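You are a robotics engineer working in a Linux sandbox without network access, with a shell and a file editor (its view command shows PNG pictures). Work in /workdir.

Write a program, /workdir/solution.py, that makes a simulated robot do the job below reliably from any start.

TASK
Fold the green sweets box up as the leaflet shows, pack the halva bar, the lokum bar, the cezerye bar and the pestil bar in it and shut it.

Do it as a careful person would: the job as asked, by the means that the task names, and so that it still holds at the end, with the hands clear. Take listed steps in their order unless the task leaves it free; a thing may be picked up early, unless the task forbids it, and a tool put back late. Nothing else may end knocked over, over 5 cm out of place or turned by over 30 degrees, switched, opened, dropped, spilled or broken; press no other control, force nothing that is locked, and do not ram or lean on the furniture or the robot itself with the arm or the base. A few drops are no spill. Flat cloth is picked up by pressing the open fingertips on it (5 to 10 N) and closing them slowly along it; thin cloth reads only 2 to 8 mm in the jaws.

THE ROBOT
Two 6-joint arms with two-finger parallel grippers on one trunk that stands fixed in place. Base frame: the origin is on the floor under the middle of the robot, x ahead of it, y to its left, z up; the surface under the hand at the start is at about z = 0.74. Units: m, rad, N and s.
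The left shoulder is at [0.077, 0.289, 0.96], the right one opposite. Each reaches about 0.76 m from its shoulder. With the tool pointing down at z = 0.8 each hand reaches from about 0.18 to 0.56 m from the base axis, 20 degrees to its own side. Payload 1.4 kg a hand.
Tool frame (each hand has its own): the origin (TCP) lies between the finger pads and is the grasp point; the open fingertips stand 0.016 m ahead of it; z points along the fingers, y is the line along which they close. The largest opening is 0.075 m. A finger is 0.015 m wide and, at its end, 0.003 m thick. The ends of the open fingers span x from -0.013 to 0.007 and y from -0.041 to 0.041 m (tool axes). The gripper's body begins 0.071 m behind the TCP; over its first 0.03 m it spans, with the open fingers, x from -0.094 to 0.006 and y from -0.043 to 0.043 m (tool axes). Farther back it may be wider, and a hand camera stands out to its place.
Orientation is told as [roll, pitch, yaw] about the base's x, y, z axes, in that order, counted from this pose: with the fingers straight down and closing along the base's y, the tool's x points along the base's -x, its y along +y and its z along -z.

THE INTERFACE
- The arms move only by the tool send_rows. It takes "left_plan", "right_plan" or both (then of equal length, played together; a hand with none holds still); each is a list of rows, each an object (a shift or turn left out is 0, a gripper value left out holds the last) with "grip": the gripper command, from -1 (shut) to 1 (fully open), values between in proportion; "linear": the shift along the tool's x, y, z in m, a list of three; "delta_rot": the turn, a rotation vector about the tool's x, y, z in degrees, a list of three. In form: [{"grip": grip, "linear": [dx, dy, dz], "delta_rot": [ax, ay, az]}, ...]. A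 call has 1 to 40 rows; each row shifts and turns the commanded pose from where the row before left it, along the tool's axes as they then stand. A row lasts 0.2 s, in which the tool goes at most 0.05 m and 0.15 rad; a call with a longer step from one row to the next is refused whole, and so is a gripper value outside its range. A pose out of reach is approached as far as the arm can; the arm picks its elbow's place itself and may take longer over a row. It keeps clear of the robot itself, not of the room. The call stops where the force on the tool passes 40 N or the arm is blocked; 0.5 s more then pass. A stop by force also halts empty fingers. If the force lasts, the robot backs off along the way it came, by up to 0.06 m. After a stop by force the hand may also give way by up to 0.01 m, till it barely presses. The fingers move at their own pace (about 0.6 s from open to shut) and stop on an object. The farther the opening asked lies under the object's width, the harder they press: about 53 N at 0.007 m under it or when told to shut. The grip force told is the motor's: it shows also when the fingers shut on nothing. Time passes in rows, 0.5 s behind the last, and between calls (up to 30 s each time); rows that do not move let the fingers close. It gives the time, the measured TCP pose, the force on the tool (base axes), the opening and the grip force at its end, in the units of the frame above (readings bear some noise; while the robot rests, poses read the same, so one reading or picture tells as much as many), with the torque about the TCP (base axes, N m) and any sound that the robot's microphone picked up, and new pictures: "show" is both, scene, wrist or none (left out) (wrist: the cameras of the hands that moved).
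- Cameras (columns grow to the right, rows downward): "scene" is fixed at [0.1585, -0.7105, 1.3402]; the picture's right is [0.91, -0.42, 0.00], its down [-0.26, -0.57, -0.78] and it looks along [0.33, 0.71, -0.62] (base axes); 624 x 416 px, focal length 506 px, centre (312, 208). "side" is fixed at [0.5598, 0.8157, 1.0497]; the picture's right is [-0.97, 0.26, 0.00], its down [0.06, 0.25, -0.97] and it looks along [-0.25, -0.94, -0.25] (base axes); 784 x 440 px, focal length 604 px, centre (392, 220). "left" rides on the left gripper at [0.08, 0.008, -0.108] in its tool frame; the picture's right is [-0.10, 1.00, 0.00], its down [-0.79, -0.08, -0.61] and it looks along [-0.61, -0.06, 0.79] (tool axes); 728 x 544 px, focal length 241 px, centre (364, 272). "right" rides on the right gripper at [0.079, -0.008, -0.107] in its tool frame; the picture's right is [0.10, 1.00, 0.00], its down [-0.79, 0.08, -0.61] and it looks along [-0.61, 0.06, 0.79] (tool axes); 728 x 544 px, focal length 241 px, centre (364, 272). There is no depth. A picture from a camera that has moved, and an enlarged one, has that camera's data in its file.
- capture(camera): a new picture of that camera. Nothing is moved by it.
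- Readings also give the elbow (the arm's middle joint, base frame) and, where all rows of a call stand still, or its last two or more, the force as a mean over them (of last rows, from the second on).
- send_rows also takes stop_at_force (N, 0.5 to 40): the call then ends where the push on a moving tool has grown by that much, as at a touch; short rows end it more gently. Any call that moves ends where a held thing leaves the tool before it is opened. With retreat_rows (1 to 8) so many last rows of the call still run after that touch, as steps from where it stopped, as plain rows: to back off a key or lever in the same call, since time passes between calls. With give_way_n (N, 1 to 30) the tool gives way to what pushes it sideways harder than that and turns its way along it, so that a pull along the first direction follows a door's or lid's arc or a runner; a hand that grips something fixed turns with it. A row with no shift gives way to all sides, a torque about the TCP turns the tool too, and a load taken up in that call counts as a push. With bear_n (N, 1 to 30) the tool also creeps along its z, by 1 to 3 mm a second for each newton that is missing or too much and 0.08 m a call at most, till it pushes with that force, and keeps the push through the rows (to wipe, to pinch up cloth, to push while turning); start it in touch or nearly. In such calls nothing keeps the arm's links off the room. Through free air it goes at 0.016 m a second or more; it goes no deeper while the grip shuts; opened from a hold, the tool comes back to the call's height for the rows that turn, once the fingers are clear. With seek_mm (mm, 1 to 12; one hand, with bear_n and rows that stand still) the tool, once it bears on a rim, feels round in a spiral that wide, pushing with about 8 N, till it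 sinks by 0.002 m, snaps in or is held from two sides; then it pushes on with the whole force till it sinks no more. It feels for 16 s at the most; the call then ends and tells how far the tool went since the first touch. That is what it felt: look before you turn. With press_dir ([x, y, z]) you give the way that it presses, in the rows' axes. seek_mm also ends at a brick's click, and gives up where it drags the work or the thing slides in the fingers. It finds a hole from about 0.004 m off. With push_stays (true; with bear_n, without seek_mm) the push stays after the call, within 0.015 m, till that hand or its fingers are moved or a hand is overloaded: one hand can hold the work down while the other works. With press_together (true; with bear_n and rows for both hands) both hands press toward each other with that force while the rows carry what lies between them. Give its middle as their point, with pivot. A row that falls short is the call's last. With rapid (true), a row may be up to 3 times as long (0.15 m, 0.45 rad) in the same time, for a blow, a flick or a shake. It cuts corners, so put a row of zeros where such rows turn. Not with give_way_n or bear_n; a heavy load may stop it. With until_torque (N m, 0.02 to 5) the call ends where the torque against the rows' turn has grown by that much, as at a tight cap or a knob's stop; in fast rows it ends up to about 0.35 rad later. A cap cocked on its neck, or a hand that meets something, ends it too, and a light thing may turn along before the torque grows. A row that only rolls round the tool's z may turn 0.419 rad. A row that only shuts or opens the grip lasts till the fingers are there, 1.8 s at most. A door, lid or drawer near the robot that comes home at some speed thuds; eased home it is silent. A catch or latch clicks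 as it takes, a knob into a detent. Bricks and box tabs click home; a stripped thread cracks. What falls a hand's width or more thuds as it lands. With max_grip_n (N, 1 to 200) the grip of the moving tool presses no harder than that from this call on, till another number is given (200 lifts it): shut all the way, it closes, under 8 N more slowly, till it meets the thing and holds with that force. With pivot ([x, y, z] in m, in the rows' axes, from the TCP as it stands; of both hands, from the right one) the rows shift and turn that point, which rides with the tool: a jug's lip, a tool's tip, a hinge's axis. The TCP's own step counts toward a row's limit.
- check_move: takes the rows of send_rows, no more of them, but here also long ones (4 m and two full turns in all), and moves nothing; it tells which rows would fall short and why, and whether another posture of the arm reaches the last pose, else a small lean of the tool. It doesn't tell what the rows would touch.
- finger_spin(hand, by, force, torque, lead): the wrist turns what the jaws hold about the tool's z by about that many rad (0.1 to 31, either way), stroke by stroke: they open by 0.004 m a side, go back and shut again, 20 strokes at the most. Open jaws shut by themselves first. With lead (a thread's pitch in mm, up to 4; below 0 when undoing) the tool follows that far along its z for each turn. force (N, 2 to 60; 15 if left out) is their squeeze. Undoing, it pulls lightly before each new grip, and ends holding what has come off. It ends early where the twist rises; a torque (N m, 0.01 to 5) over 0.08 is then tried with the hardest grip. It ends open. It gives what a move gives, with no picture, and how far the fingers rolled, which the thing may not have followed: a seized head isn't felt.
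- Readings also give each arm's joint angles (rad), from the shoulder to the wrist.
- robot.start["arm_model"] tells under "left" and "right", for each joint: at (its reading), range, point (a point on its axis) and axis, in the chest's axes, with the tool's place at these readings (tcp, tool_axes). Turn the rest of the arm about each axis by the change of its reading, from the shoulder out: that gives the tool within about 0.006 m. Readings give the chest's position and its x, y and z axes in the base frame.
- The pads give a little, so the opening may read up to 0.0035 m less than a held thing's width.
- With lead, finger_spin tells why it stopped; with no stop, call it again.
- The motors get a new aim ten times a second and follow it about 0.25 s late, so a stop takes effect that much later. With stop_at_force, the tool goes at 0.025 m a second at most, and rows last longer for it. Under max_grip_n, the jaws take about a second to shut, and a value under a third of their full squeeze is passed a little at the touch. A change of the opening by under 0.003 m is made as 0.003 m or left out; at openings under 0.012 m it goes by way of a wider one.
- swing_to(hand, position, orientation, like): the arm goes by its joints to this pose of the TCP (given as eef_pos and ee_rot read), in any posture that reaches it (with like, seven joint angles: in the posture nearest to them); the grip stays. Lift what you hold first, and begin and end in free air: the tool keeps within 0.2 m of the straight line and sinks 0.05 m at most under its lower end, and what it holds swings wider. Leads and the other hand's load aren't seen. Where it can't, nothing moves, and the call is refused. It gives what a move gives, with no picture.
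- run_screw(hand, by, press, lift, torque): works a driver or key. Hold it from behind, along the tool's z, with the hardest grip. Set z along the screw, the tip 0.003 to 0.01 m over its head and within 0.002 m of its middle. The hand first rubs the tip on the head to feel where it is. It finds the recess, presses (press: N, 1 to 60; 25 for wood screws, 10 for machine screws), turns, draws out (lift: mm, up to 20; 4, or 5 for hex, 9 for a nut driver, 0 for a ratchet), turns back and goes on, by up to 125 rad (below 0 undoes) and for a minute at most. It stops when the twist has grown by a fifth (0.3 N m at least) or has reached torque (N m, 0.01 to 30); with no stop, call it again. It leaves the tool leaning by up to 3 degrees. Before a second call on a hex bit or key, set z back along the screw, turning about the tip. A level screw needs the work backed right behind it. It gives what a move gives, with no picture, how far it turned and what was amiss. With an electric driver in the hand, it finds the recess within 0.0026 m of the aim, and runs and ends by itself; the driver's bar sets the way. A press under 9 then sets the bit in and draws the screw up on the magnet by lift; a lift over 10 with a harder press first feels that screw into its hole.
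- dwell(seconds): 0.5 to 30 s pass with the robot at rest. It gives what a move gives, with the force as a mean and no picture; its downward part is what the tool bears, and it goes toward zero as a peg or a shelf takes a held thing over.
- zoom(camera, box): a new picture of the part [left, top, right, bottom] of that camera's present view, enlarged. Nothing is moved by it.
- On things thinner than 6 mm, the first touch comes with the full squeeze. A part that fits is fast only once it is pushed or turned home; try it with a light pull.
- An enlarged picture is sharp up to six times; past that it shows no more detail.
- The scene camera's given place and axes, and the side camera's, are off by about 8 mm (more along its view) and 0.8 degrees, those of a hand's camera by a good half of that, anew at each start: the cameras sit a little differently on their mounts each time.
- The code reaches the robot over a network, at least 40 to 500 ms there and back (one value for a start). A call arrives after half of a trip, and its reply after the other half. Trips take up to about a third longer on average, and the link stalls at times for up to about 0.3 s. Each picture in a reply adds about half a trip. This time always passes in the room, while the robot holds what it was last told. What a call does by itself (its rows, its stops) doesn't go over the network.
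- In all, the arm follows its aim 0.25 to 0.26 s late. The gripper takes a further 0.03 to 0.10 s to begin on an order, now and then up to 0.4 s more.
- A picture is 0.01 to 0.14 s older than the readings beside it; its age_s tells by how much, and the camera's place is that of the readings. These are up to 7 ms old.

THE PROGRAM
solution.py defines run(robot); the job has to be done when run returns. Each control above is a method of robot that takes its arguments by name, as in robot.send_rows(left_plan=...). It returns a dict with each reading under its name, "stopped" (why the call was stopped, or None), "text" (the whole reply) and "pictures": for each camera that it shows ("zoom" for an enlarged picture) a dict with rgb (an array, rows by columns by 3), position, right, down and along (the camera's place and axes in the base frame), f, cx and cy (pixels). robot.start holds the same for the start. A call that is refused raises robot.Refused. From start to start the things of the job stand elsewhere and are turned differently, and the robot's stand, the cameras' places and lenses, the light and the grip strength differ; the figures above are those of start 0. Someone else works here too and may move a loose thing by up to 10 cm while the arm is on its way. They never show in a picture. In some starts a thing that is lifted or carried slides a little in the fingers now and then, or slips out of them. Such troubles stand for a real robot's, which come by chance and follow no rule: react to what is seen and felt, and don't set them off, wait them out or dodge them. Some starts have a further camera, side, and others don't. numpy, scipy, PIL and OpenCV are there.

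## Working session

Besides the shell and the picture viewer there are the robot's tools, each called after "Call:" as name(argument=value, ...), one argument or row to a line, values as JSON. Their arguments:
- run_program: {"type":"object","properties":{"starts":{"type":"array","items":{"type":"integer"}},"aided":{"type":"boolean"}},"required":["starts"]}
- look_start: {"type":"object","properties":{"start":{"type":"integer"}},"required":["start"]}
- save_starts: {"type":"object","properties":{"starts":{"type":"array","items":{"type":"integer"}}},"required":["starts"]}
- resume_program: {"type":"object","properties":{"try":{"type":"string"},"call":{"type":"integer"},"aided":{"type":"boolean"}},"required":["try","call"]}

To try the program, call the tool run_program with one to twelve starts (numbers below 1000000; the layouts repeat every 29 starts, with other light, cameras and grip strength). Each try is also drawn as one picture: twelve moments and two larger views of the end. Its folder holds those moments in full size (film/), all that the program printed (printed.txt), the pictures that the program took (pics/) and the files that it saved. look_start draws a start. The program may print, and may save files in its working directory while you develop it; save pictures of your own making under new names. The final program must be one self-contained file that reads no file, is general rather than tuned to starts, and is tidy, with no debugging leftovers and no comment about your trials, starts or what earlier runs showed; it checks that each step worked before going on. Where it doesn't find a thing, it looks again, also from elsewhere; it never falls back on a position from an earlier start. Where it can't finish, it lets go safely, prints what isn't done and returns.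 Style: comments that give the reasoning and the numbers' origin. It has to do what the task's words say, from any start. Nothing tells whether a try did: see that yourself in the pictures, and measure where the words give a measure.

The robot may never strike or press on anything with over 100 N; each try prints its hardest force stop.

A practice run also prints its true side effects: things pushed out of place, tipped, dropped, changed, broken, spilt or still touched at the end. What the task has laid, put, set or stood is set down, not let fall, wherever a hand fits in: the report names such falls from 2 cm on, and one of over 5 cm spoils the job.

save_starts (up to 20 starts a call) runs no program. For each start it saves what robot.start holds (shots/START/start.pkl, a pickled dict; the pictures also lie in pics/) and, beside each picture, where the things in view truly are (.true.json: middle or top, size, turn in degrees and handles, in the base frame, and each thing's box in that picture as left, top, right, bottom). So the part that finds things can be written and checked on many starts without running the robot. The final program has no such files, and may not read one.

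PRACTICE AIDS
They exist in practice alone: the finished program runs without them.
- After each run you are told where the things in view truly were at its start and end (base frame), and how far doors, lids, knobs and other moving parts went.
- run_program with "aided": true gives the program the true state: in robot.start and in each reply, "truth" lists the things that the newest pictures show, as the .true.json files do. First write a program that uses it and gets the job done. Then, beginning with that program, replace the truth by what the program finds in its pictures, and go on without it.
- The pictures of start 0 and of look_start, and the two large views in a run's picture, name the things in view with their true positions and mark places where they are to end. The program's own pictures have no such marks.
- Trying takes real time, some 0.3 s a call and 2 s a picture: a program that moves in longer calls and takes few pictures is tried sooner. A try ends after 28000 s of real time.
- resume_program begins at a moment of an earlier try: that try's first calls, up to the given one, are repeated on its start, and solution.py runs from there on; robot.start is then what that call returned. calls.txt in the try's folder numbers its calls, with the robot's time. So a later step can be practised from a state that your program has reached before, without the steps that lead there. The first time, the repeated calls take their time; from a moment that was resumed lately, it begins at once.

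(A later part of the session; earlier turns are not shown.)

```bash
cd /workdir; cat dev/plan.py dev/eye.py
```

```text
# ---------------------------------------------------------------- choosing poses and ways
class Trouble(Exception):
    """A step that can't be done as planned."""

def other(h):
    return HANDS[h == 'left']

def panel_blocks(box):
    """A thin block for each panel that stands off the table."""
    out = {}
    for name, R, t in zip(NAMES, *box.frames()):
        ring = PANELS[name]['outline']
        lo, hi = ring.min(0), ring.max(0)
        if (ring @ R[2, :2] + t[2]).max() > box.pos[2] + 0.003:
            out[name] = t + R[:, :2] @ (lo + hi) / 2, R, np.r_[(hi - lo) / 2, CARD / 2]
    return out

def shape_of(W, h, poses=None, opening=None):
    """The balls of an arm at the given poses, or as it stands."""
    hand = W.hands[h]
    p, R = map(np.array, zip(*(poses or [hand.true()])))
    return arm_balls(p, R, hand.chain.ik(p, R)[2], hand.width if opening is None else opening)
NOBODY = np.zeros((0, 1, 3)), np.zeros(1)

def ease(W, h, p, R, opening, box=None, mate=None, touching=(), floor=-1.0):
    """How well each pose suits: 1 and more is roomy, under 0 it is out of reach or meets something.
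    The fingers may meet the panels and things named in `touching`; poses under `floor` aren't worked out further."""
    def eased(x):
        return np.minimum(x, 1 + 0.1 * (np.minimum(x, 4) - 1))
    _, room, joints = W.hands[h].chain.ik(p, R)
    score = eased((room - 0.03) / 0.2)
    k = np.flatnonzero(score > floor)
    if len(k) == 0:
        return score
    c, r = arm_balls(p[k], R[k], joints[k], opening)
    depth = np.r_[TIP[2] - hand_balls(opening)[:, 2], [1] * ARM_BALLS]
    # The margin wanted grows from the fingertips, whose place is known best, to the body of the hand.
    margin = np.clip(0.003 + 0.1 * depth, 0, 0.012)
    gap = np.where(depth > 0.02, c[..., 2] - r - TABLE - CARD, 1)
    low, high = c.min((0, 1)) - 0.09, c.max((0, 1)) + 0.09
    for name, b in {**TRUNK, **W.things, **panel_blocks(box or W.box)}.items():
        size = np.abs(b[1]) @ b[2]
        if np.all(b[0] + size > low) and np.all(b[0] - size < high):
            counts = depth > 0.045 if name in touching else depth < 1 if name == h else True
            gap = np.minimum(gap, np.where(counts, block_gap(c, r, b), 1))
    score[k] = np.minimum(score[k], eased((gap / margin).min(1)))
    mc, mr = shape_of(W, other(h)) if mate is None else mate
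    body = depth > 0.06
    for one in mc:
        near = score[k] > floor
        if near.any():
            # The robot itself refuses to go on at up to 8 mm between the bodies of its arms.
            gap = np.minimum(ball_gap(c[near][:, body], r[body], one[None], mr) - 0.006, ball_gap(c[near][:, ~body][:, ::3], r[~body][::3], one[None], mr) - 0.004)
            score[k[near]] = np.minimum(score[k[near]], eased(gap / 0.014))
    return score

JOINT_REACH = np.array([1, 1, 1, 0.7, 0.6, 0.35])   # how far a joint's turn moves the hand, roughly
def dense(qs, step=0.025):
    out = [qs[0][None]]
    for a, b in zip(qs, qs[1:]):
        n = int(np.max(np.abs(b - a) * JOINT_REACH) / step) + 1
        out.append(a + (b - a) * np.arange(1, n + 1)[:, None] / n)
    return np.concatenate(out)

def find_way(W, h, goal, opening, mate=None):
    """Joint waypoints from where the hand is to a pose, or None: the shortest clear way over a lazily checked roadmap."""
    hand = W.hands[h]
    chain, start = hand.chain, hand.true(hand.aim)
    ends = np.array([chain.ik(*start)[0], chain.ik(*goal)[0]])
    def worth(qs):
        return ease(W, h, *chain.poses(qs), opening, mate=mate)
    at_ends = worth(ends)
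    def clear(qs):
        # Near its two ends the way need not be better than they are.
        away = np.abs((qs[:, None] - ends) * JOINT_REACH).max(2)
        return worth(qs) >= np.minimum(0.9, (at_ends - 0.25 + 6 * away).min(1))
    if at_ends[1] < -0.5:
        return None
    if clear(dense(ends)).all():
        return ends
    rng = np.random.default_rng(0)
    nodes = [ends]
    for p, R in (start, goal):
        back = rng.uniform(0.01, 0.14, (50, 1)) * (rng.uniform(0, 1, (50, 1)) * (UP + R[:, 2]) - R[:, 2] + rng.normal(0, 0.25, (50, 3)))
        nodes.append(chain.ik(p + back, np.tile(R, (50, 1, 1)))[0])
    u = rng.uniform(0, 1, (200, 1))
    nodes.append(u * ends[0] + (1 - u) * ends[1] + rng.normal(0, 1, (200, 6)) * [0.35, 0.3, 0.3, 0.25, 0.25, 0.4] + [-0.15, -0.2, 0, 0, 0, 0])
    nodes = np.concatenate(nodes)
    nodes = np.r_[ends, nodes[2:][clear(nodes[2:]) & np.all((nodes[2:] > chain.lo) & (nodes[2:] < chain.hi), 1)]]
    # Long hops are dear, as they are less likely to be clear.
    length = np.linalg.norm((nodes[:, None] - nodes) * JOINT_REACH, axis=2) ** 1.3 + 0.05
    checked = set()
    for _ in range(150):
        dist, before = dijkstra(length, indices=0, return_predecessors=True)
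        if np.isinf(dist[1]):
            break
        way = [1]
        while way[-1]:
            way.append(before[way[-1]])
        for a, b in zip(way, way[1:]):
            if (a, b) not in checked:
                if not clear(dense(nodes[[a, b]])).all():
                    length[a, b] = length[b, a] = 0
                    break
                checked.add((a, b))
        else:
            return nodes[way[::-1]]
    return None

def follow_way(W, h, way, opening):
    hand = W.hands[h]
    qs = dense(way, 0.08)[1:]
    before = hand.q.copy()
    if abs(opening - hand.opening) > 0.002:
        W.play({}, {h: opening})
    if not W.play({h: hand.follow(list(zip(*hand.chain.poses(qs))), np.zeros((len(qs), 3)))}, rest=3):
        raise Trouble('the way was blocked')
    # A free move shows how far each joint trails its command.
    for j in np.flatnonzero((np.abs(hand.q - before) > 0.03) & (np.abs(hand.sense) == 1)):
        k = int(hand.sense[j] > 0)
        hand.band[k, j] += 0.3 * np.clip(hand.cmd[j] - hand.q[j] - hand.band[k, j], -0.02, 0.02)

def travel(W, h, goal, opening):
    """Go to a pose through free air; the other hand makes room if it must."""
    let_go(W, h)
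    way = find_way(W, h, goal, opening)
    if way is None:
        park(W, other(h))
        way = find_way(W, h, goal, opening)
    if way is None:
        raise Trouble('no clear way')
    follow_way(W, h, way, opening)

def move(W, h, poses, pushes=None, opening=None, step=0.008, **options):
    """Straight lines through true poses, with the force that the hand is to exert at each."""
    hand = W.hands[h]
    a, fa, path, forces = hand.true(hand.aim), hand.push, [], []
    for i, b in enumerate(poses):
        part, fb = between(a, b, step=step), np.zeros(3) if pushes is None else np.array(pushes[i], float)
        path += part
        forces += [fa + (fb - fa) * (j + 1) / len(part) for j in range(len(part))]
        a, fa = b, fb
    return W.play({h: hand.follow(path, forces)}, None if opening is None else {h: opening}, rest=3, **options)

def let_go(W, h):
    """Take a pressing hand off the card: straight up, or it drags the box along."""
    hand = W.hands[h]
    if hand.holds:
        p, R = hand.true(hand.aim)
        hand.holds = None
        move(W, h, [(p + 0.002 * UP, R), (p + 0.008 * UP, R), (p + 0.012 * UP - 0.015 * R[:, 2], R)])
        W.loosen(0.002, 1)

def leaning(lean, toward, spin):
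    """Tool axes with the hand leaning by `lean` toward the bearing `toward`, camera first at bearing `spin` (degrees)."""
    lean, toward, spin = np.broadcast_arrays(*map(np.radians, (lean, toward, spin)))
    axis = np.stack([-np.sin(toward), np.cos(toward), 0 * toward], -1)
    return rv(axis * lean[..., None]) @ rv((spin - np.pi)[..., None] * UP) @ R0

def grid(*ranges):
    return [g.ravel() for g in np.meshgrid(*ranges, indexing='ij')]

def lowest_corner(R, opening=0.0):
    """The point of the fingertips that meets a level surface first."""
    down = -R[..., 2, :]
    return np.stack([0.0005 + 0.0055 * np.clip(down[..., 0] * 10, -1, 1), (opening / 2 + 0.0023) * np.clip(down[..., 1] * 10, -1, 1), 0 * down[..., 0] + TIP[2]], -1)

def park(W, h):
    let_go(W, h)
    s = 1 if h == 'left' else -1
    for x, y, z in ((0.30, 0.30, 0.93), (0.28, 0.38, 0.97), (0.32, 0.24, 1.0)):
        way = find_way(W, h, (np.array([x, s * y, z]), leaning(15, 180 - s * 20, 180 - s * 20)), W.hands[h].opening)
        if way is not None:
            return follow_way(W, h, way, W.hands[h].opening)
    raise Trouble('no way back')

# ---------------------------------------------------------------- where each hand's camera sits
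def _finger_outline():
    """Points (tool axes, y from the pad) round the end of a finger, as its own camera sees it."""
    line = np.array([(-18.5, 0, 0.2), (-9.1, 0, 10.2), (-5.3, 0, 15.5), (5.5, 0, 15.7), (6, 2.7, 15.3), (6, 6.9, -9.5), (6, 11, -19.5)]) / 1000
    parts = [(a + u * (b - a), b - a) for a, b, n in zip(line, line[1:], (6, 4, 8, 4, 16, 6)) for u in (np.arange(n) + 0.5) / n]
    return map(np.array, zip(*parts))
OUTLINE, OUTLINE_DIR = _finger_outline()

def pick(image, uv):
    uv = uv.astype(np.float32)
    return cv2.remap(image, uv[..., 0], uv[..., 1], cv2.INTER_LINEAR, borderMode=cv2.BORDER_REPLICATE)

def find_eye(hand, pic):
    """The camera's place on the hand that makes both fingertips match the picture, and the worse tip's match (0 to 1)."""
    v = View(pic)
    v.pos, v.R = hand.eye
    rgb = cv2.GaussianBlur(v.rgb.astype(np.float32), (0, 0), 0.7)
    fingers = []
    for s in (-1, 1):
        P = (OUTLINE + [0, hand.width / 2, 0]) * [1, s, 1]
        t = v.project(P + 0.01 * OUTLINE_DIR * [1, s, 1])[0] - v.project(P)[0]
        inside = np.array([(-0.012, s * (hand.width / 2 + y), -0.025) for y in np.linspace(-0.004, 0.016, 15)])
        colours = pick(rgb, v.project(inside[None])[0])[0]
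        d = np.log((rgb + 12) / (np.median(colours[np.argsort(np.ptp(colours, axis=1))[:7]], 0) + 12))
        # The finger is dark grey: whatever has a colour, or is much brighter, isn't finger.
        other_colour = np.tanh(3 * np.ptp(d, axis=2) + 0.7 * np.maximum(d.mean(2) - 0.2, 0))
        fingers.append((P, s * np.c_[t[:, 1], -t[:, 0]] / np.linalg.norm(t, axis=1, keepdims=True), other_colour))
    shift = np.zeros(3)
    for span, count in ((0.012, 19), (0.002, 9), (0.002, 9), (0.0005, 7)):
        coarse = span > 0.01
        shifts = shift + (np.array(grid(*[np.linspace(-span, span, count)] * 3)).T * [1, 1, 2]) @ v.R.T
        gap = v.f * (0.009 if coarse else 0.003)
        scores = []
        for P, normal, image in fingers:
            uv = v.project(P - shifts[:, None])[0]
            step = pick(image if coarse else rgb, uv + gap * normal) - pick(image if coarse else rgb, uv - gap * normal)
            scores.append((step if coarse else np.sqrt(np.linalg.norm(step, axis=-1))).mean(1))
        k = np.argmax(scores[0] + scores[1])
        shift, match = shifts[k], min(s[k] for s in scores) if coarse else match
    return v.pos + shift, match
```

```bash
cd /workdir; cat dev/fold.py dev/job.py dev/dbg.py dev/x.py
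```

```text
# ---------------------------------------------------------------- a fingertip on a panel
def _finger_edges():
    """Points along the four long edges of a finger: x, y from the pad, z."""
    up = np.arange(0, 0.046, 0.001)
    thick = 0.0025 + 0.17 * up + 0.25 * np.maximum(up - 0.026, 0)
    front, rear = 0 * up + 0.006, -0.0053 - 0.85 * up
    return np.concatenate([np.c_[x, y, TIP[2] - up] for x, y in ((front, 0 * up), (front, thick), (rear, 0 * up), (rear, 0.0013 + thick / 2))])
FINGER_EDGES = _finger_edges()
YIELD = 1.4   # N m per metre of crease

def crease_length(name):
    p = PANELS[name]
    on = np.abs(np.cross(np.c_[p['outline'], 0 * p['outline'][:, 0]] - p['pivot'], p['axis'])[:, 2]) < 0.001
    return np.ptp(p['outline'][on] @ p['axis'][:2])

def within(name, uv):
    """Whether points in the flat blank's axes lie on a panel (its convex hull)."""
    ring = cv2.convexHull(PANELS[name]['outline'].astype(np.float32))[:, 0].astype(float)
    t = np.roll(ring, -1, 0) - ring
    return np.all(uv @ np.c_[t[:, 1], -t[:, 0]].T <= np.sum(ring * np.c_[t[:, 1], -t[:, 0]], 1) + 1e-7, -1)

def touch(box, name, spot, R, opening, face=-1, finger=None):
    """TCP places, one for each R, at which a fingertip lies on a face of a panel (-1: the box's outside) at `spot` (mm).
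    Where the finger's shank meets the panel's edge first, or its tip the table, it stays that much short.
    `finger` is the side (+-1 along the tool's y) of the one that touches, if the jaws are open."""
    Rs, ts = box.frames()
    Rp, t = Rs[NAMES.index(name)], ts[NAMES.index(name)]
    if finger is None:
        points = np.r_[FINGER_EDGES, FINGER_EDGES * [1, -1, 1]]
        rays, tip = points @ R.transpose(0, 2, 1), R @ TIP
    else:
        side = np.stack([1 + 0 * finger, finger, 1 + 0 * finger], -1)[:, None]
        rays = ((FINGER_EDGES + [0, opening / 2, 0]) * side) @ R.transpose(0, 2, 1)
        tip = R @ TIP + R[..., 1] * finger[:, None] * opening / 2
    p = box.at(*spot, 0, name) - tip
    local = (p[:, None] + rays - t) @ Rp
    depth = np.where(within(name, local[..., :2]), CARD / 2 - face * local[..., 2], -1).max(1)
    p += np.maximum(depth, 0)[:, None] * face * Rp[:, 2]
    under = np.maximum(box.pos[2] - CARD / 2 - (p[:, 2] + rays[..., 2].min(1)), 0)
    return p - R[..., 2] * (under / np.maximum(-R[:, 2, 2], 0.3))[:, None]

def bend_force(box, crease, name, spot, face=-1):
    """The push across a panel at `spot` that makes a crease give."""
    Rs, ts = box.frames()
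    i, normal = NAMES.index(crease), -face * Rs[NAMES.index(name)][:, 2]
    arm = np.cross(box.at(*spot, 0, name) - ts[i] - Rs[i] @ PANELS[crease]['pivot'], normal) @ Rs[i] @ PANELS[crease]['axis']
    return normal * YIELD * crease_length(crease) / max(abs(arm), 0.02)

def turns(angles, axis):
    return rv(np.radians(angles)[:, None] * np.eye(3)[axis])

def apply(R, v):
    return (R @ v[..., None])[..., 0]

# ---------------------------------------------------------------- a stroke of one hand while the other holds
class Stroke:
    """A move in many variants. keys(box, k) lists its steps for the variants k as (TCP, tool axes, force, box);
    the first is in free air. `touching` names the panels that the fingers are meant to meet."""
    def __init__(self, keys, cost, opening, touching):
        self.keys, self.cost, self.opening, self.touching = keys, cost, opening, touching
    def rate(self, W, h, box, count=60):
        """The best variants for a hand, with their ease less their cost; reach sifts them before clearance does."""
        k = np.arange(len(self.cost))
        keys = self.keys(box, k)
        keys = [keys[i] for i in sorted({*np.linspace(0, len(keys) - 1, 7).astype(int), 1})]
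        room = np.min([W.hands[h].chain.ik(p, R)[1] for p, R, _, _ in keys], 0)
        score = np.minimum((room - 0.03) / 0.2, 1.3)
        for p, R, _, state in keys:
            k = np.flatnonzero(score > -0.3)
            if len(k):
                score[k] = np.minimum(score[k], ease(W, h, p[k], R[k], self.opening, state, NOBODY, self.touching, -0.3))
        k = np.argsort(self.cost - score)[:count]
        return [(score[i] - self.cost[i], h, i) for i in k if score[i] > 0.15]
    def steps(self, box, i):
        return [(p[0], R[0], np.broadcast_to(push, p.shape)[0], state) for p, R, push, state in self.keys(box, np.array([i]))]

def press_poses(W, h, places, states, mate):
    """Poses of the shut fingers on these places (listed best first), best first, each with its worth."""
    i, lean, toward, spin = grid(np.arange(len(places)), (12, 26, 38, 50), np.arange(0, 360, 30), np.arange(0, 360, 24))
    R = leaning(lean, toward, spin)
    p = np.array(places)[i] - apply(R, lowest_corner(R))
    cost = 0.002 * lean + 0.04 * i
    score = np.minimum((W.hands[h].chain.ik(p, R)[1] - 0.03) / 0.2, 1.3)
    for box, who in [(states[0], (mate[0][::max(1, len(mate[0]) - 1)], mate[1]))] + [(b, NOBODY) for b in states[1:]] + [(states[0], mate)]:
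        k = np.flatnonzero(score > 0.15)
        k = k[np.argsort((cost - score)[k])]
        if who is mate:
            score[k[150:]], k = 0, k[:150]
        if len(k):
            score[k] = np.minimum(score[k], ease(W, h, p[k], R[k], 0.0, box, who, floor=0.15))
    return [(score[k] - cost[k], (p[k], R[k])) for k in np.argsort(cost - score)[:4] if score[k] > 0.15]

def press(W, h, pose, panel, force):
    """Come down on a panel from just above, looking first, and keep it pressed on the table."""
    before = W.box
    look(W, [h])
    p, R = carried(pose, before, W.box)
    move(W, h, [(p + 0.004 * UP, R), (p, R), (p, R), (p, R)], np.outer([0, 0.2, 0.6, 1], -force * UP))
    W.hands[h].holds = panel
    W.loosen(0.002, 1)

def carried(pose, before, after):
    """A pose that has moved with the box."""
    Q = after.R @ before.R.T
    return after.pos + Q @ (pose[0] - before.pos), Q @ pose[1]

def get_ready(W, stroke, panel, spots, force):
    """Bring one hand to the stroke's start and set the other on `panel` at one of the spots. Gives hand and variant."""
    options = sorted(sum((stroke.rate(W, h, W.box) for h in HANDS), []), reverse=True)
    best = None
    for worth, h, i in options[:1] + options[2:40:5]:
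        if best and worth < best[0] + 0.1:
            break
        steps, g = stroke.steps(W.box, i), other(h)
        some = [steps[j] for j in np.linspace(0, len(steps) - 1, 6).astype(int)]
        mate, states = shape_of(W, h, [s[:2] for s in some], stroke.opening), [s[3] for s in some[::2]] + [steps[-3][3]]
        if panel is None:
            best = worth, h, i, None
            break
        if W.hands[g].holds == panel:
            p, R = W.hands[g].true()
            stays = min(ease(W, g, p[None] + 0.004 * UP, R[None], 0.0, b, mate)[0] for b in states)
            if stays > 0.7 and min(np.linalg.norm(W.box.at(*s) - W.hands[g].tip()) for s in spots) < 0.025:
                way = find_way(W, h, steps[0][:2], stroke.opening)
                if way is not None:
                    follow_way(W, h, way, stroke.opening)
                    note('READY', h, i, round(worth, 2), 'holder stays', round(stays, 2))
                    return h, i
        poses = press_poses(W, g, [W.box.at(*s, 1.5) for s in spots], states, mate)
        if poses and (not best or min(worth, poses[0][0]) > best[0]):
            best = min(worth, poses[0][0]), h, i, poses
    if not best:
        raise Trouble('out of reach')
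    worth, h, i, poses = best
    note('READY', h, i, round(worth, 2))
    g = other(h)
    let_go(W, g)
    steps = stroke.steps(W.box, i)
    if panel is None and min(ease(W, h, p[None], R[None], stroke.opening, b, touching=stroke.touching)[0] for p, R, _, b in steps[::2]) < min(worth, 0.8):
        park(W, g)
    travel(W, h, steps[0][:2], stroke.opening)
    if panel is None:
        return h, i
    for _, (p, R) in poses:
        way = find_way(W, g, (p + 0.02 * UP, R), 0.0)
        if way is not None:
            follow_way(W, g, way, 0.0)
            press(W, g, (p, R), panel, force)
            return h, i
    raise Trouble('no way for the holding hand')

def push_stroke(box, name, spots, path, creases, face=-1, touching=()):
    """Shut fingertips push a panel through `path`, a list of crease angles, and back off along it."""
    j, lean, toward, spin = grid(np.arange(len(spots)), (8, 22, 36, 48), np.arange(0, 360, 30), np.arange(0, 360, 24))
    R_all = box.R.T @ leaning(lean, toward, spin)
    def keys(box, k):
        R, out = box.R @ R_all[k], []
        for angles, crease in zip(path, creases):
            b = box.with_(angles)
            p, push = np.zeros((len(k), 3)), np.zeros((len(k), 3))
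            for n, spot in enumerate(spots):
                m = j[k] == n
                if m.any():
                    p[m], push[m] = touch(b, name, spot, R[m], 0.0, face), bend_force(b, crease, name, spot, face) if crease else 0
            out.append((p, R, push, b))
        def off(key):
            p, R, _, b = key
            away = face * b.frames()[0][NAMES.index(name)][:, 2]
            away[2] = max(away[2], 0)
            return [(p + 0.007 * away, R, np.zeros(3), b), (p + 0.009 * away - 0.03 * R[..., 2], R, np.zeros(3), b)]
        return off(out[0])[::-1] + out + off(out[-1])
    # The finger should lie close to the panel's face, so that it pushes near the spot all the way.
    normals = np.array([face * box.R.T @ box.with_(a).frames()[0][NAMES.index(name)][:, 2] for a in path])
    over = np.maximum(R_all[..., 2] @ normals.T, 0).max(1)
    return Stroke(keys, 0.003 * lean + 0.05 * j + 0.3 * over, 0.0, (name, *touching))

def lift_stroke(box, crease, name, edges, out, rise, follow, ramps, firm=1.0, chain={}):
    """The pad of one finger pushes against the cut edge of a panel that lies (nearly) flat and lifts it by friction."""
    opening, flat = 0.025, follow > 0
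    j, ramp, side, flip = grid(np.arange(len(edges)), ramps, np.arange(-40, 41, 8), (90, -90))
    R_all = Rz(out) @ turns(ramp, 1) @ turns(side, 0) @ turns(flip, 2) @ R0
    finger = np.sign(R_all[..., 1] @ Rz(out)[:, 0])
    corner = np.c_[0.0005 - 0.0055 * np.clip(R_all[:, 2, 0] * 10, -1, 1), finger * opening / 2, 0 * ramp + TIP[2]]
    def keys(box, k):
        R, o, i = box.R @ R_all[k], box.R @ Rz(out)[:, 0], NAMES.index(name)
        def edge(b):
            return np.array([b.at(*e, -1.5, name) for e in edges])[j[k]]
        # The fingertip stands on the table; the card's lower corner meets its pad this far up.
        tilt = np.radians(ramp[k])[:, None]
        under = np.maximum(edge(box)[:, 2:] - (box.pos[2] - CARD / 2) - 0.003 * np.abs(np.sin(tilt)), 0)
        grip = apply(R, corner[k]) + np.minimum(under, 0.012) * (UP + np.tan(tilt) * o) - flat * 0.003 * np.maximum(np.sin(tilt), 0) * UP
        steps = []
        for a in np.linspace(0, rise, int(rise / 5) + 1):
            b = box.with_({crease: box.ang[crease] + a, **{n: box.ang[n] + share * min(a, 16) for n, share in chain.items()}})
            Rp = b.frames()[0][i]
            Q = rv(follow * lg(Rp @ box.frames()[0][i].T))
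            across = bend_force(b, crease, name, edges[0])
            inward = -Rp @ Rz(out)[:, 0]
            # Friction carries about half the push; the push is turned 19 degrees from the contact's normal at most.
            angle = np.radians(np.minimum(19 + (not flat) * (ramp[k] + b.ang[crease] - 4), 80))[:, None]
            steps.append((edge(b) - grip @ Q.T, Q @ R, across * min(a / 12, 1) + inward * firm * np.linalg.norm(across) / np.tan(angle) + 1.5 * UP, b))
        p0, (p1, R1, _, b) = steps[0][0], steps[-1]
        rest = box.with_({crease: max(b.ang[crease] - SPRING, box.ang[crease])})
        first = steps[0][2] - 1.5 * UP
        return ([(p0 + 0.008 * o + 0.022 * UP, R, np.zeros(3), box), (p0 + 0.005 * o, R, -2 * UP, box), (p0, R, -2 * UP - 5 * o, box),
                 (p0 - 0.001 * o, R, first - 2 * UP - 2 * o, box)] + [(p - 0.002 * o, R, push, b) for p, R, push, b in steps[1:]]
                + [(p1 + 0.004 * o, R1, np.zeros(3), b), (p1 + 0.016 * o, R1, np.zeros(3), rest), (p1 + 0.02 * o + 0.02 * UP, R1, np.zeros(3), rest)])
    return Stroke(keys, 0.004 * np.abs(side) + 0.03 * j + 0.015 * np.abs(ramp - ramps[0]), opening, (name, crease))
SPRING = 16.0

# ---------------------------------------------------------------- folding
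def perform(W, stroke, panel, spots, force=20, settle=True, tail=3):
    h, i = get_ready(W, stroke, panel, spots, force)
    hand = W.hands[h]
    W.loosen(0.002, 1)
    look(W, [h]); sync(W)
    steps = stroke.steps(W.box, i)
    poses, pushes = [s[:2] for s in steps], [s[2] for s in steps]
    done = trace(W, h, poses[:-tail], pushes[:-tail], every=TRACE[0]) if TRACE[0] else move(W, h, poses[:-tail], pushes[:-tail], step=0.005)
    for _ in range(3 * (done and settle)):
        way = pushes[-tail - 1] / np.linalg.norm(pushes[-tail - 1])
        lag = (hand.true(hand.aim)[0] - hand.true()[0]) @ way
        note('  lag', mm(lag), 'F', np.round(hand.force @ way, 1))
        if lag < 0.0015:
            break
        move(W, h, [poses[-tail - 1]], [hand.push + way * min(300 * lag, 2.5)])
    truth_now(W, 'peak')
    move(W, h, poses[-tail:], pushes[-tail:])
    return h, steps[-tail - 1][3]

def observe(W, guesses):
    for n, (a, sd) in guesses.items():
        W.unsure(n, a, sd)
    W.loosen(0.004, 1.5)
    look(W, [*HANDS, *W.fixed]); sync(W)
    note('  now', ' '.join(f'{k} {v:.1f}' for k, v in W.box.ang.items() if abs(v) > 1))

def arc(crease, a0, a1, top=None):
    up = np.linspace(a0, a1, int(abs(a1 - a0) / 10) + 2)
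    back = a1 - np.sign(a1 - a0) * np.array([9, SPRING + 2])
    return [{crease: a} for a in [*up, *back]], [None] + [crease] * (len(up) - 1) + [None] * 2

MIDDLE = [(0, 0), (35, 0), (-35, 0), (0, 30), (0, -30), (60, 20), (-60, 20)]
def raise_panel(W, crease, name, edges, out, panel, spots, chain={}):
    for _ in range(4):
        a = W.box.ang[crease]
        if a > 33:
            return
        flat = a < 3
        note('LIFT', crease, round(a, 1))
        stroke = lift_stroke(W.box, crease, name, edges, out, 27 if flat else 58 - a, 0.8 * flat, (5, 0, -5) if flat else (14, 22, 6), chain=chain)
        h, peak = perform(W, stroke, panel, spots, settle=False)
        observe(W, {crease: (peak.ang[crease] - SPRING, 8)})
    raise Trouble('would not lift')

def push_to(W, crease, name, spots, target, panel, holds):
    note('PUSH', crease, round(W.box.ang[crease], 1), target)
    stroke = push_stroke(W.box, name, spots, *arc(crease, W.box.ang[crease], target + SPRING))
    perform(W, stroke, panel, holds, 15, tail=4)
    observe(W, {crease: (target, 6)})
TRUE={'front wall':'front','wall top':'top','inner wall':'inner','back wall':'back','lid':'lid','lid flap':'flap','left side':'side-','right side':'side+','left front ear':'fear-','right front ear':'fear+','left back ear':'bear-','right back ear':'bear+','left lid wing':'wing-','right lid wing':'wing+'}
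def true_box(truth,prev=None):
    T={t['name']:t for t in truth}
    b=T['green sweets box']; ang=dict(prev.ang) if prev else {}
    for n,t in T.items():
        if n[17:] in TRUE: ang[TRUE[n[17:]]]=t['now']
    B=Box([*b['centre'][:2],0.7415],Rz(b['yaw']),ang); B.tilt=b.get('tilt'); B.z=b['centre'][2]
    B.known=[TRUE[n[17:]] for n in T if n[17:] in TRUE]
    return B
def draw(box,view,name=None,extra=None,up=1):
    im=cv2.resize(view.rgb[:,:,::-1].copy(),None,fx=up,fy=up,interpolation=cv2.INTER_CUBIC)
    e=visible_edges(box,view)
    off,w=find_edges(view,e,0.002)
    for uv,ww,o,sc in zip(e['uv'],w,off,e['scale']):
        cv2.circle(im,tuple(np.round(((uv+0.5)*up-0.5)*16).astype(int).tolist()),16,(0,255,255) if ww>0 and abs(o)<max(1,0.001*sc) else (0,0,255),-1,cv2.LINE_AA,4)
    for P in (extra if extra is not None else []):
        uv=view.project(P)[0]; cv2.circle(im,tuple(np.round(((uv+0.5)*up-0.5)*16).astype(int).tolist()),32,(255,0,255),-1,cv2.LINE_AA,4)
    if name: cv2.imwrite(name,im)
    return im
def loadpic(f):
    import json
    p=json.load(open(f[:-4]+'.json')); p['rgb']=cv2.imread(f)[:,:,::-1].copy(); return p
LOG=open('log.txt','w')
def note(*a):
    print(*a,file=LOG,flush=True)
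def mm(v,k=1): return np.round(np.asarray(v)*1000,k).tolist()
np.set_printoptions(suppress=True,linewidth=200)
class Counted:
    def __init__(s,r,n=0): s.r,s.n,s.start,s.Refused=r,n,r.start,r.Refused
    def __getattr__(s,k):
        def f(**kw):
            s.n+=1; return getattr(s.r,k)(**kw)
        return f
def freeze(W):
    d={k:v for k,v in W.__dict__.items() if k not in('robot','hands','fixed','box','last')}
    d['box']=(W.box.pos,W.box.R,W.box.ang); d['fixed']={c:(v.pos,v.R,v.f,v.c,v.size) for c,v in W.fixed.items()}
    d['hands']={h:{**H.__dict__,'chain':H.chain.__dict__} for h,H in W.hands.items()}
    return d
def thaw(d,robot=None):
    def mk(cls,dd):
        o=cls.__new__(cls); o.__dict__.update(dd); return o
    W=mk(World,d); W.robot=robot; W.last=getattr(robot,'start',None); W.box=Box(*d['box'])
    W.fixed={c:mk(View,dict(pos=v[0],R=v[1],f=v[2],c=v[3],size=v[4],_feat=None)) for c,v in d['fixed'].items()}
    W.hands={h:mk(Hand,{**H,'chain':mk(Chain,H['chain'])}) for h,H in d['hands'].items()}
    return W
def save(W,tag):
    pickle.dump((freeze(W),W.robot.n),open(f'state_{tag}.pkl','wb')); note('SAVE',tag,'call',W.robot.n,'t',W.last['t'])
def load(robot,path):
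    d,n=pickle.load(open(path,'rb')); return thaw(d,Counted(robot,n))
def known_truth(replies):
    T=None; kn=set()
    for r in replies:
        if 'truth' in r:
            try: T=true_box(r['truth'],T); kn|=set(T.known)
            except KeyError: pass
    if T is not None: T.known=kn
    return T
def look(W,cams,reaches=(0.012,0.006,0.003,0.002,0.0015),tag=None):
    rs=[]; ns=[]
    for c in cams:
        rs.append(W.robot.capture(camera=c)); ns.append((c,W.robot.n))
    T=known_truth(rs)
    pickle.dump((freeze(W),ns,reaches,None if T is None else (T.pos,T.R,{k:T.ang[k] for k in T.known})),open(f'look_{ns[0][1]:04d}.pkl','wb'))
    views=[W.place_view(c,r['pictures'][c]) for c,r in zip(cams,rs)]
    info=W.update(views,reaches); b=W.box
    if T is None: note('look',ns[0][1],cams,info['all'],mm(b.pos),round(b.yaw,1),{k:round(v) for k,v in b.ang.items() if abs(v)>1.5})
    else: note('look',ns[0][1],*cams,info['all'],'off',mm(b.pos-T.pos,0),round(b.yaw-T.yaw),' '.join(f'{k} {b.ang[k]:.0f}/{T.ang[k]:.0f}' for k in HINGES if k in T.known and abs(b.ang[k]-T.ang[k])>2))
    W.true=None if T is None else {k:T.ang[k] for k in T.known}
    return info
def setup(robot):
    W=World(Counted(robot)); T=true_box(robot.start['truth']); W.box=Box(T.pos,T.R,T.ang)
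    for h,H in W.hands.items():
        eye,m=find_eye(H,W.robot.zoom(camera=h,box=[250,200,480,372])['pictures']['zoom'])
        H.eye=(eye,H.eye[1])
    views=[W.place_view(c,p) for c,p in robot.start['pictures'].items()]
    W.update(views,(0.03,0.02,0.012,0.006,0.003,0.002,0.0015))
    return W
def truth_now(W,tag=''):
    rs=[W.robot.capture(camera=c) for c in ('scene','left','right')]; T=known_truth(rs)
    note('TRUE',tag,W.robot.n,' '.join(f'{k} {T.ang[k]:.1f}' for k in HINGES if k in T.known and abs(T.ang[k])>0.5),mm(T.pos[:2],0),round(T.yaw),T.tilt)
    return T
def sync(W):
    if W.true:
        for k,v in W.true.items():
            if abs(W.box.ang[k]-v)>2: W.unsure(k,v,1.0)
NS=[0]
def trace(W,h,poses,pushes,step=0.005,every=1):
    H=W.hands[h]
    for n in range(0,len(poses),every):
        ok=move(W,h,poses[n:n+every],pushes[n:n+every],step=step)
        r=W.robot.zoom(camera=h,box=[214,150,514,374]); cv2.imwrite(f's_{NS[0]:03d}.png',r['pictures']['zoom']['rgb'][:,:,::-1]); NS[0]+=1
        T=known_truth([r]); p,R=H.true(); pa,Ra=H.true(H.aim)
        note('   s',NS[0]-1,'tip',np.round(W.box.local(p+R@TIP),1).tolist(),'lag',np.round((pa+Ra@TIP-p-R@TIP)@W.box.R*1000,1).tolist(),'push',np.round(H.push@W.box.R).tolist(),'F',np.round(-H.force@W.box.R).tolist(),
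             '' if T is None else ' '.join(f'{k} {T.ang[k]:.0f}' for k in HINGES if k in T.known and abs(T.ang[k]-W.box.ang[k])>1))
        if not ok: break
    return ok
TRACE=[0]
```

```bash
cd /workdir; cat dev/e14.py dev/e15.py dev/e16.py dev/mont.py dev/off.py; cat runs/026_start20/log.txt | head -60; python3 dev/mont.py /tmp/m.png 4 400 runs/026_start20/s_00[0-7].png
```

```text
def flift(W,crease,name,edges,out,hold_at,ramp,N,top=36,w=0.025,sides=np.arange(-40,41,10),follow=1.0,chain={},step=6):
    B=lambda: W.box
    R,f,_,side,_=ramps(B(),out,(ramp,),sides); o=B().R@Rz(out)[:,0]
    def bent(a): return B().with_({crease:B().ang[crease]+a,**{n:k*min(a,15) for n,k in chain.items()}})
    def poses(b,edge,R,f):
        i=NAMES.index(name); Q=rv(follow*lg(b.frames()[0][i]@B().frames()[0][i].T))
        c=np.stack([0.0005-0.0055*np.clip(R[:,2,0]*10,-1,1),f*w/2,0*f+0.016],-1); R=Q@R
        return b.at(*edge,-1.5+3*np.sin(np.radians(max(ramp,0))),name)-(R@c[...,None])[...,0],R,c
    best=None
    for h in HANDS:
        for edge in edges:
            s=np.min([ease(W,h,*poses(bent(a),edge,R,f)[:2],w,[],NOBODY,0.02) for a in(0,top)],0); k=np.argmax(s-0.004*abs(side)); t=s[k]-0.004*abs(side[k])
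            if best is None or t>best[0]: best=t,h,edge,k
    s,h,edge,k=best; H=W.hands[h]; g=other(h)
    note('LIFT',crease,h,edge,'ramp',ramp,'N',N,'ease',round(s,2),'side',side[k],'finger',f[k])
    if s<-0.1: return
    at=lambda a:tuple(x[0] for x in poses(bent(a),edge,R[k:k+1],f[k:k+1])[:2]); c=poses(B(),edge,R[k:k+1],f[k:k+1])[2][0]; R1=R[k]
    for x in HANDS:
        if W.hands[x].push[2]<-1: lift_off(W,x)
    park(W,h)
    holder(W,g,[B().at(*p,1.5) for p in hold_at],shape_of(W,h,[at(0),at(top/2),at(top),(at(0)[0]+0.03*UP,R1)],w),20)
    travel(W,h,(at(0)[0]+0.008*o+0.02*UP,R1),w); W.loosen(0.003,1); look(W,[h])
    def log(tag):
        shot(W,h,crease+'_'+tag); note('T',tag,'in',round((B().at(*edge)-H.tip(c))@o*1000,1),'z',round(B().local(H.tip(c))[2],1),'F',round(H.force@o,1),H.force[2],'rot lag',np.round(np.degrees(lg(H.true()[1]@H.true(H.aim)[1].T)),1),tr(W))
    p0=at(0)[0]
    move(W,h,[(p0+0.005*o,R1)],[-2*UP]); log('down')
    move(W,h,[(p0,R1),(p0-0.001*o,R1)],[-2*UP-5*o,-2*UP-(N+2)*o],step=0.002); log('in')
    d=min((H.tip(c)-p0-R1@c)@o,0)*o
    for a in np.arange(step,top+1,step):
        b=bent(a); along=b.at(*(np.array(edge)-Rz(out)[:2,0]),0,name)-b.at(*edge,0,name)
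        move(W,h,[(at(a)[0]+d,at(a)[1])],[N*along*1000+bend_force(b,crease,name,edge)*min(a/15,1)+1.5*UP],step=0.003,rest=2); log(f'a{a}')
    p,R2=H.true(H.aim)
    move(W,h,[(p+0.015*o,R2),(p+0.02*o+0.02*UP,R2)]); log('off'); sync(W)
def run(robot):
    W=setup(robot); B=lambda: W.box
    W.things['leaflet']=block((0.72,-0.15,0.87),(0.1,0.25,0.13))
    flift(W,'side+','side+',[(141.5,-30),(141.5,0),(141.5,30)],0,[(0,0),(-30,0),(-50,0)],5,8)
    flift(W,'side-','side-',[(-141.5,-30),(-141.5,0),(-141.5,30)],180,[(0,0),(30,0),(50,0)],0,10,follow=0.5)
    flift(W,'front','inner',[(0,-159.9)],-90,[(0,0),(0,30)],5,6,top=24,chain={'top':0.65,'inner':0.57},follow=0.7,step=4)
def run(robot):
    W=setup(robot)
    W.things['leaflet']=block((0.66,-0.115,0.873),(0.21,0.0965,0.133),Rz(-100))
    for t,s in (('+',1),('-',-1)):
        raise_panel(W,'side'+t,'side'+t,[(s*141.5,y) for y in(0,-25,25,-45,45)],90-90*s,'base',MIDDLE)
        save(W,'lifted'+t)
        push_to(W,'side'+t,'side'+t,[(s*131,y) for y in(0,-35,35)],90,'base',MIDDLE)
        save(W,'side'+t)
    for t,s in (('+',1),('-',-1)):
        push_to(W,'fear'+t,'fear'+t,[(s*120,-105)],90,'base',MIDDLE)
        push_to(W,'bear'+t,'bear'+t,[(s*120,100)],90,'base',MIDDLE)
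    save(W,'ears')
    raise_panel(W,'front','inner',[(0,-159.9)],-90,'base',MIDDLE,chain={'top':0.7,'inner':0.6})
    save(W,'front')
def run(robot):
    W=setup(robot); TRACE[0]=1
    W.things['leaflet']=block((0.66,-0.115,0.873),(0.21,0.0965,0.133),Rz(-100))
    for ramp,firm in((-5,1.0),(-5,0.7),(2,1.0)):
        note('TEST',ramp,firm)
        stroke=lift_stroke(W.box,'side+','side+',[(141.5,y) for y in(0,-25,25,-45,45)],0,27,0.8,(ramp,),firm)
        h,peak=perform(W,stroke,'base',MIDDLE,settle=False); observe(W,{'side+':(8,8)})
        if W.box.ang['side+']>3: break
import sys,glob
from PIL import Image, ImageDraw
# usage: mont.py out cols width files...
out,cols,w=sys.argv[1],int(sys.argv[2]),int(sys.argv[3]); fs=sys.argv[4:]
ims=[]
for f in fs:
    i=Image.open(f).convert('RGB'); i=i.resize((w,int(i.size[1]*w/i.size[0])),Image.LANCZOS); ImageDraw.Draw(i).text((4,4),f.split('/')[-1],fill='yellow'); ims.append(i)
rows=[ims[k:k+cols] for k in range(0,len(ims),cols)]
H=[max(i.size[1] for i in r) for r in rows]
o=Image.new('RGB',(w*cols,sum(H))); y=0
for r,h in zip(rows,H):
    for k,i in enumerate(r): o.paste(i,(k*w,y))
    y+=h
o.save(out)
import os,sys,pickle
os.makedirs('/tmp/off',exist_ok=True); _cwd=os.getcwd(); os.chdir('/tmp/off')
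exec(''.join(open('/workdir/dev/'+f).read() for f in('base.py','model.py','kin.py','core.py','plan.py','eye.py','fold.py','job.py','dbg.py','x.py')))
os.chdir(_cwd)
class Fake:
    def __init__(s,n): s.start=pickle.load(open(f'/workdir/shots/{n}/start.pkl','rb'))
TEST -5 1.0
READY right 54 0.81
look 7 left (99, 115) off [4.0, 2.0, -0.0] 0 
look 9 right (116, 143) off [1.0, 0.0, -0.0] 0 
   s 0 tip [134.9, 27.0, 15.0] lag [2.0, -1.3, 4.6] push [0.0, 0.0, 0.0] F [-10.0, -6.0, 1.0] 
   s 1 tip [133.2, 26.4, 3.0] lag [1.1, -1.0, -5.1] push [0.0, 0.0, -2.0] F [-6.0, -4.0, -9.0] 
   s 2 tip [130.0, 26.5, 4.1] lag [-1.0, -0.9, -6.7] push [-5.0, -0.0, -2.0] F [-12.0, -4.0, -4.0] 
   s 3 tip [87.0, 28.5, 2.6] lag [41.4, -1.8, -5.4] push [-13.0, -0.0, -2.0] F [-10.0, -4.0, -6.0] 
   s 4 tip [73.1, 21.7, 3.7] lag [53.6, 2.4, -2.7] push [-12.0, -0.0, 2.0] F [-8.0, -6.0, -3.0] 
   s 5 tip [69.9, 20.8, 4.3] lag [56.9, 4.7, -0.2] push [-12.0, -0.0, 3.0] F [-7.0, -6.0, -3.0] 
   s 6 tip [70.3, 21.4, 5.1] lag [55.9, 4.2, 2.2] push [-12.0, -0.0, 2.0] F [-6.0, -5.0, -4.0] 
   s 7 tip [70.6, 21.7, 6.1] lag [54.7, 3.8, 4.4] push [-12.0, -0.0, 1.0] F [-5.0, -4.0, -5.0] 
   s 8 tip [71.1, 20.9, 6.9] lag [53.0, 4.6, 6.6] push [-12.0, -0.0, -0.0] F [-4.0, -4.0, -7.0] 
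TRUE peak 30  [354.0, -71.0] 0 0
look 32 left right scene side (579, 731) off [3.0, -0.0, -0.0] 0 
  now 
TEST -5 0.7
READY right 54 0.95 holder stays 1.11
look 37 right (121, 144) off [2.0, -1.0, -0.0] 0 
   s 9 tip [135.3, 25.9, 19.3] lag [2.3, -0.5, 1.0] push [0.0, 0.0, 0.0] F [-7.0, -4.0, 0.0] 
   s 10 tip [131.6, 25.7, 2.1] lag [2.3, -0.2, -4.5] push [0.0, 0.0, -2.0] F [-1.0, -0.0, -8.0] 
   s 11 tip [124.7, 25.8, 4.6] lag [5.2, -0.5, -5.4] push [-5.0, -0.0, -2.0] F [-10.0, -3.0, -2.0] 
   s 12 tip [97.7, 26.4, 3.8] lag [31.2, -0.7, -6.2] push [-10.0, -0.0, -2.0] F [-8.0, -4.0, -4.0] 
   s 13 tip [88.6, 23.3, 4.8] lag [37.7, 1.5, -3.8] push [-8.0, -0.0, 2.0] F [-8.0, -6.0, 0.0] 
   s 14 tip [86.1, 22.5, 5.9] lag [40.6, 3.0, -1.6] push [-9.0, 0.0, 3.0] F [-7.0, -6.0, -1.0] 
   s 15 tip [85.6, 22.4, 6.7] lag [40.6, 3.1, 0.8] push [-9.0, -0.0, 3.0] F [-5.0, -5.0, -1.0] 
   s 16 tip [85.4, 22.5, 7.9] lag [39.8, 3.1, 2.8] push [-9.0, -0.0, 2.0] F [-6.0, -5.0, -2.0] 
   s 17 tip [85.4, 22.4, 8.7] lag [38.6, 3.1, 5.1] push [-9.0, 0.0, 1.0] F [-4.0, -4.0, -3.0] 
TRUE peak 58  [355.0, -71.0] 0 0
look 60 left right scene side (581, 732) off [2.0, -1.0, -0.0] 0 
  now 
TEST 2 1.0
```

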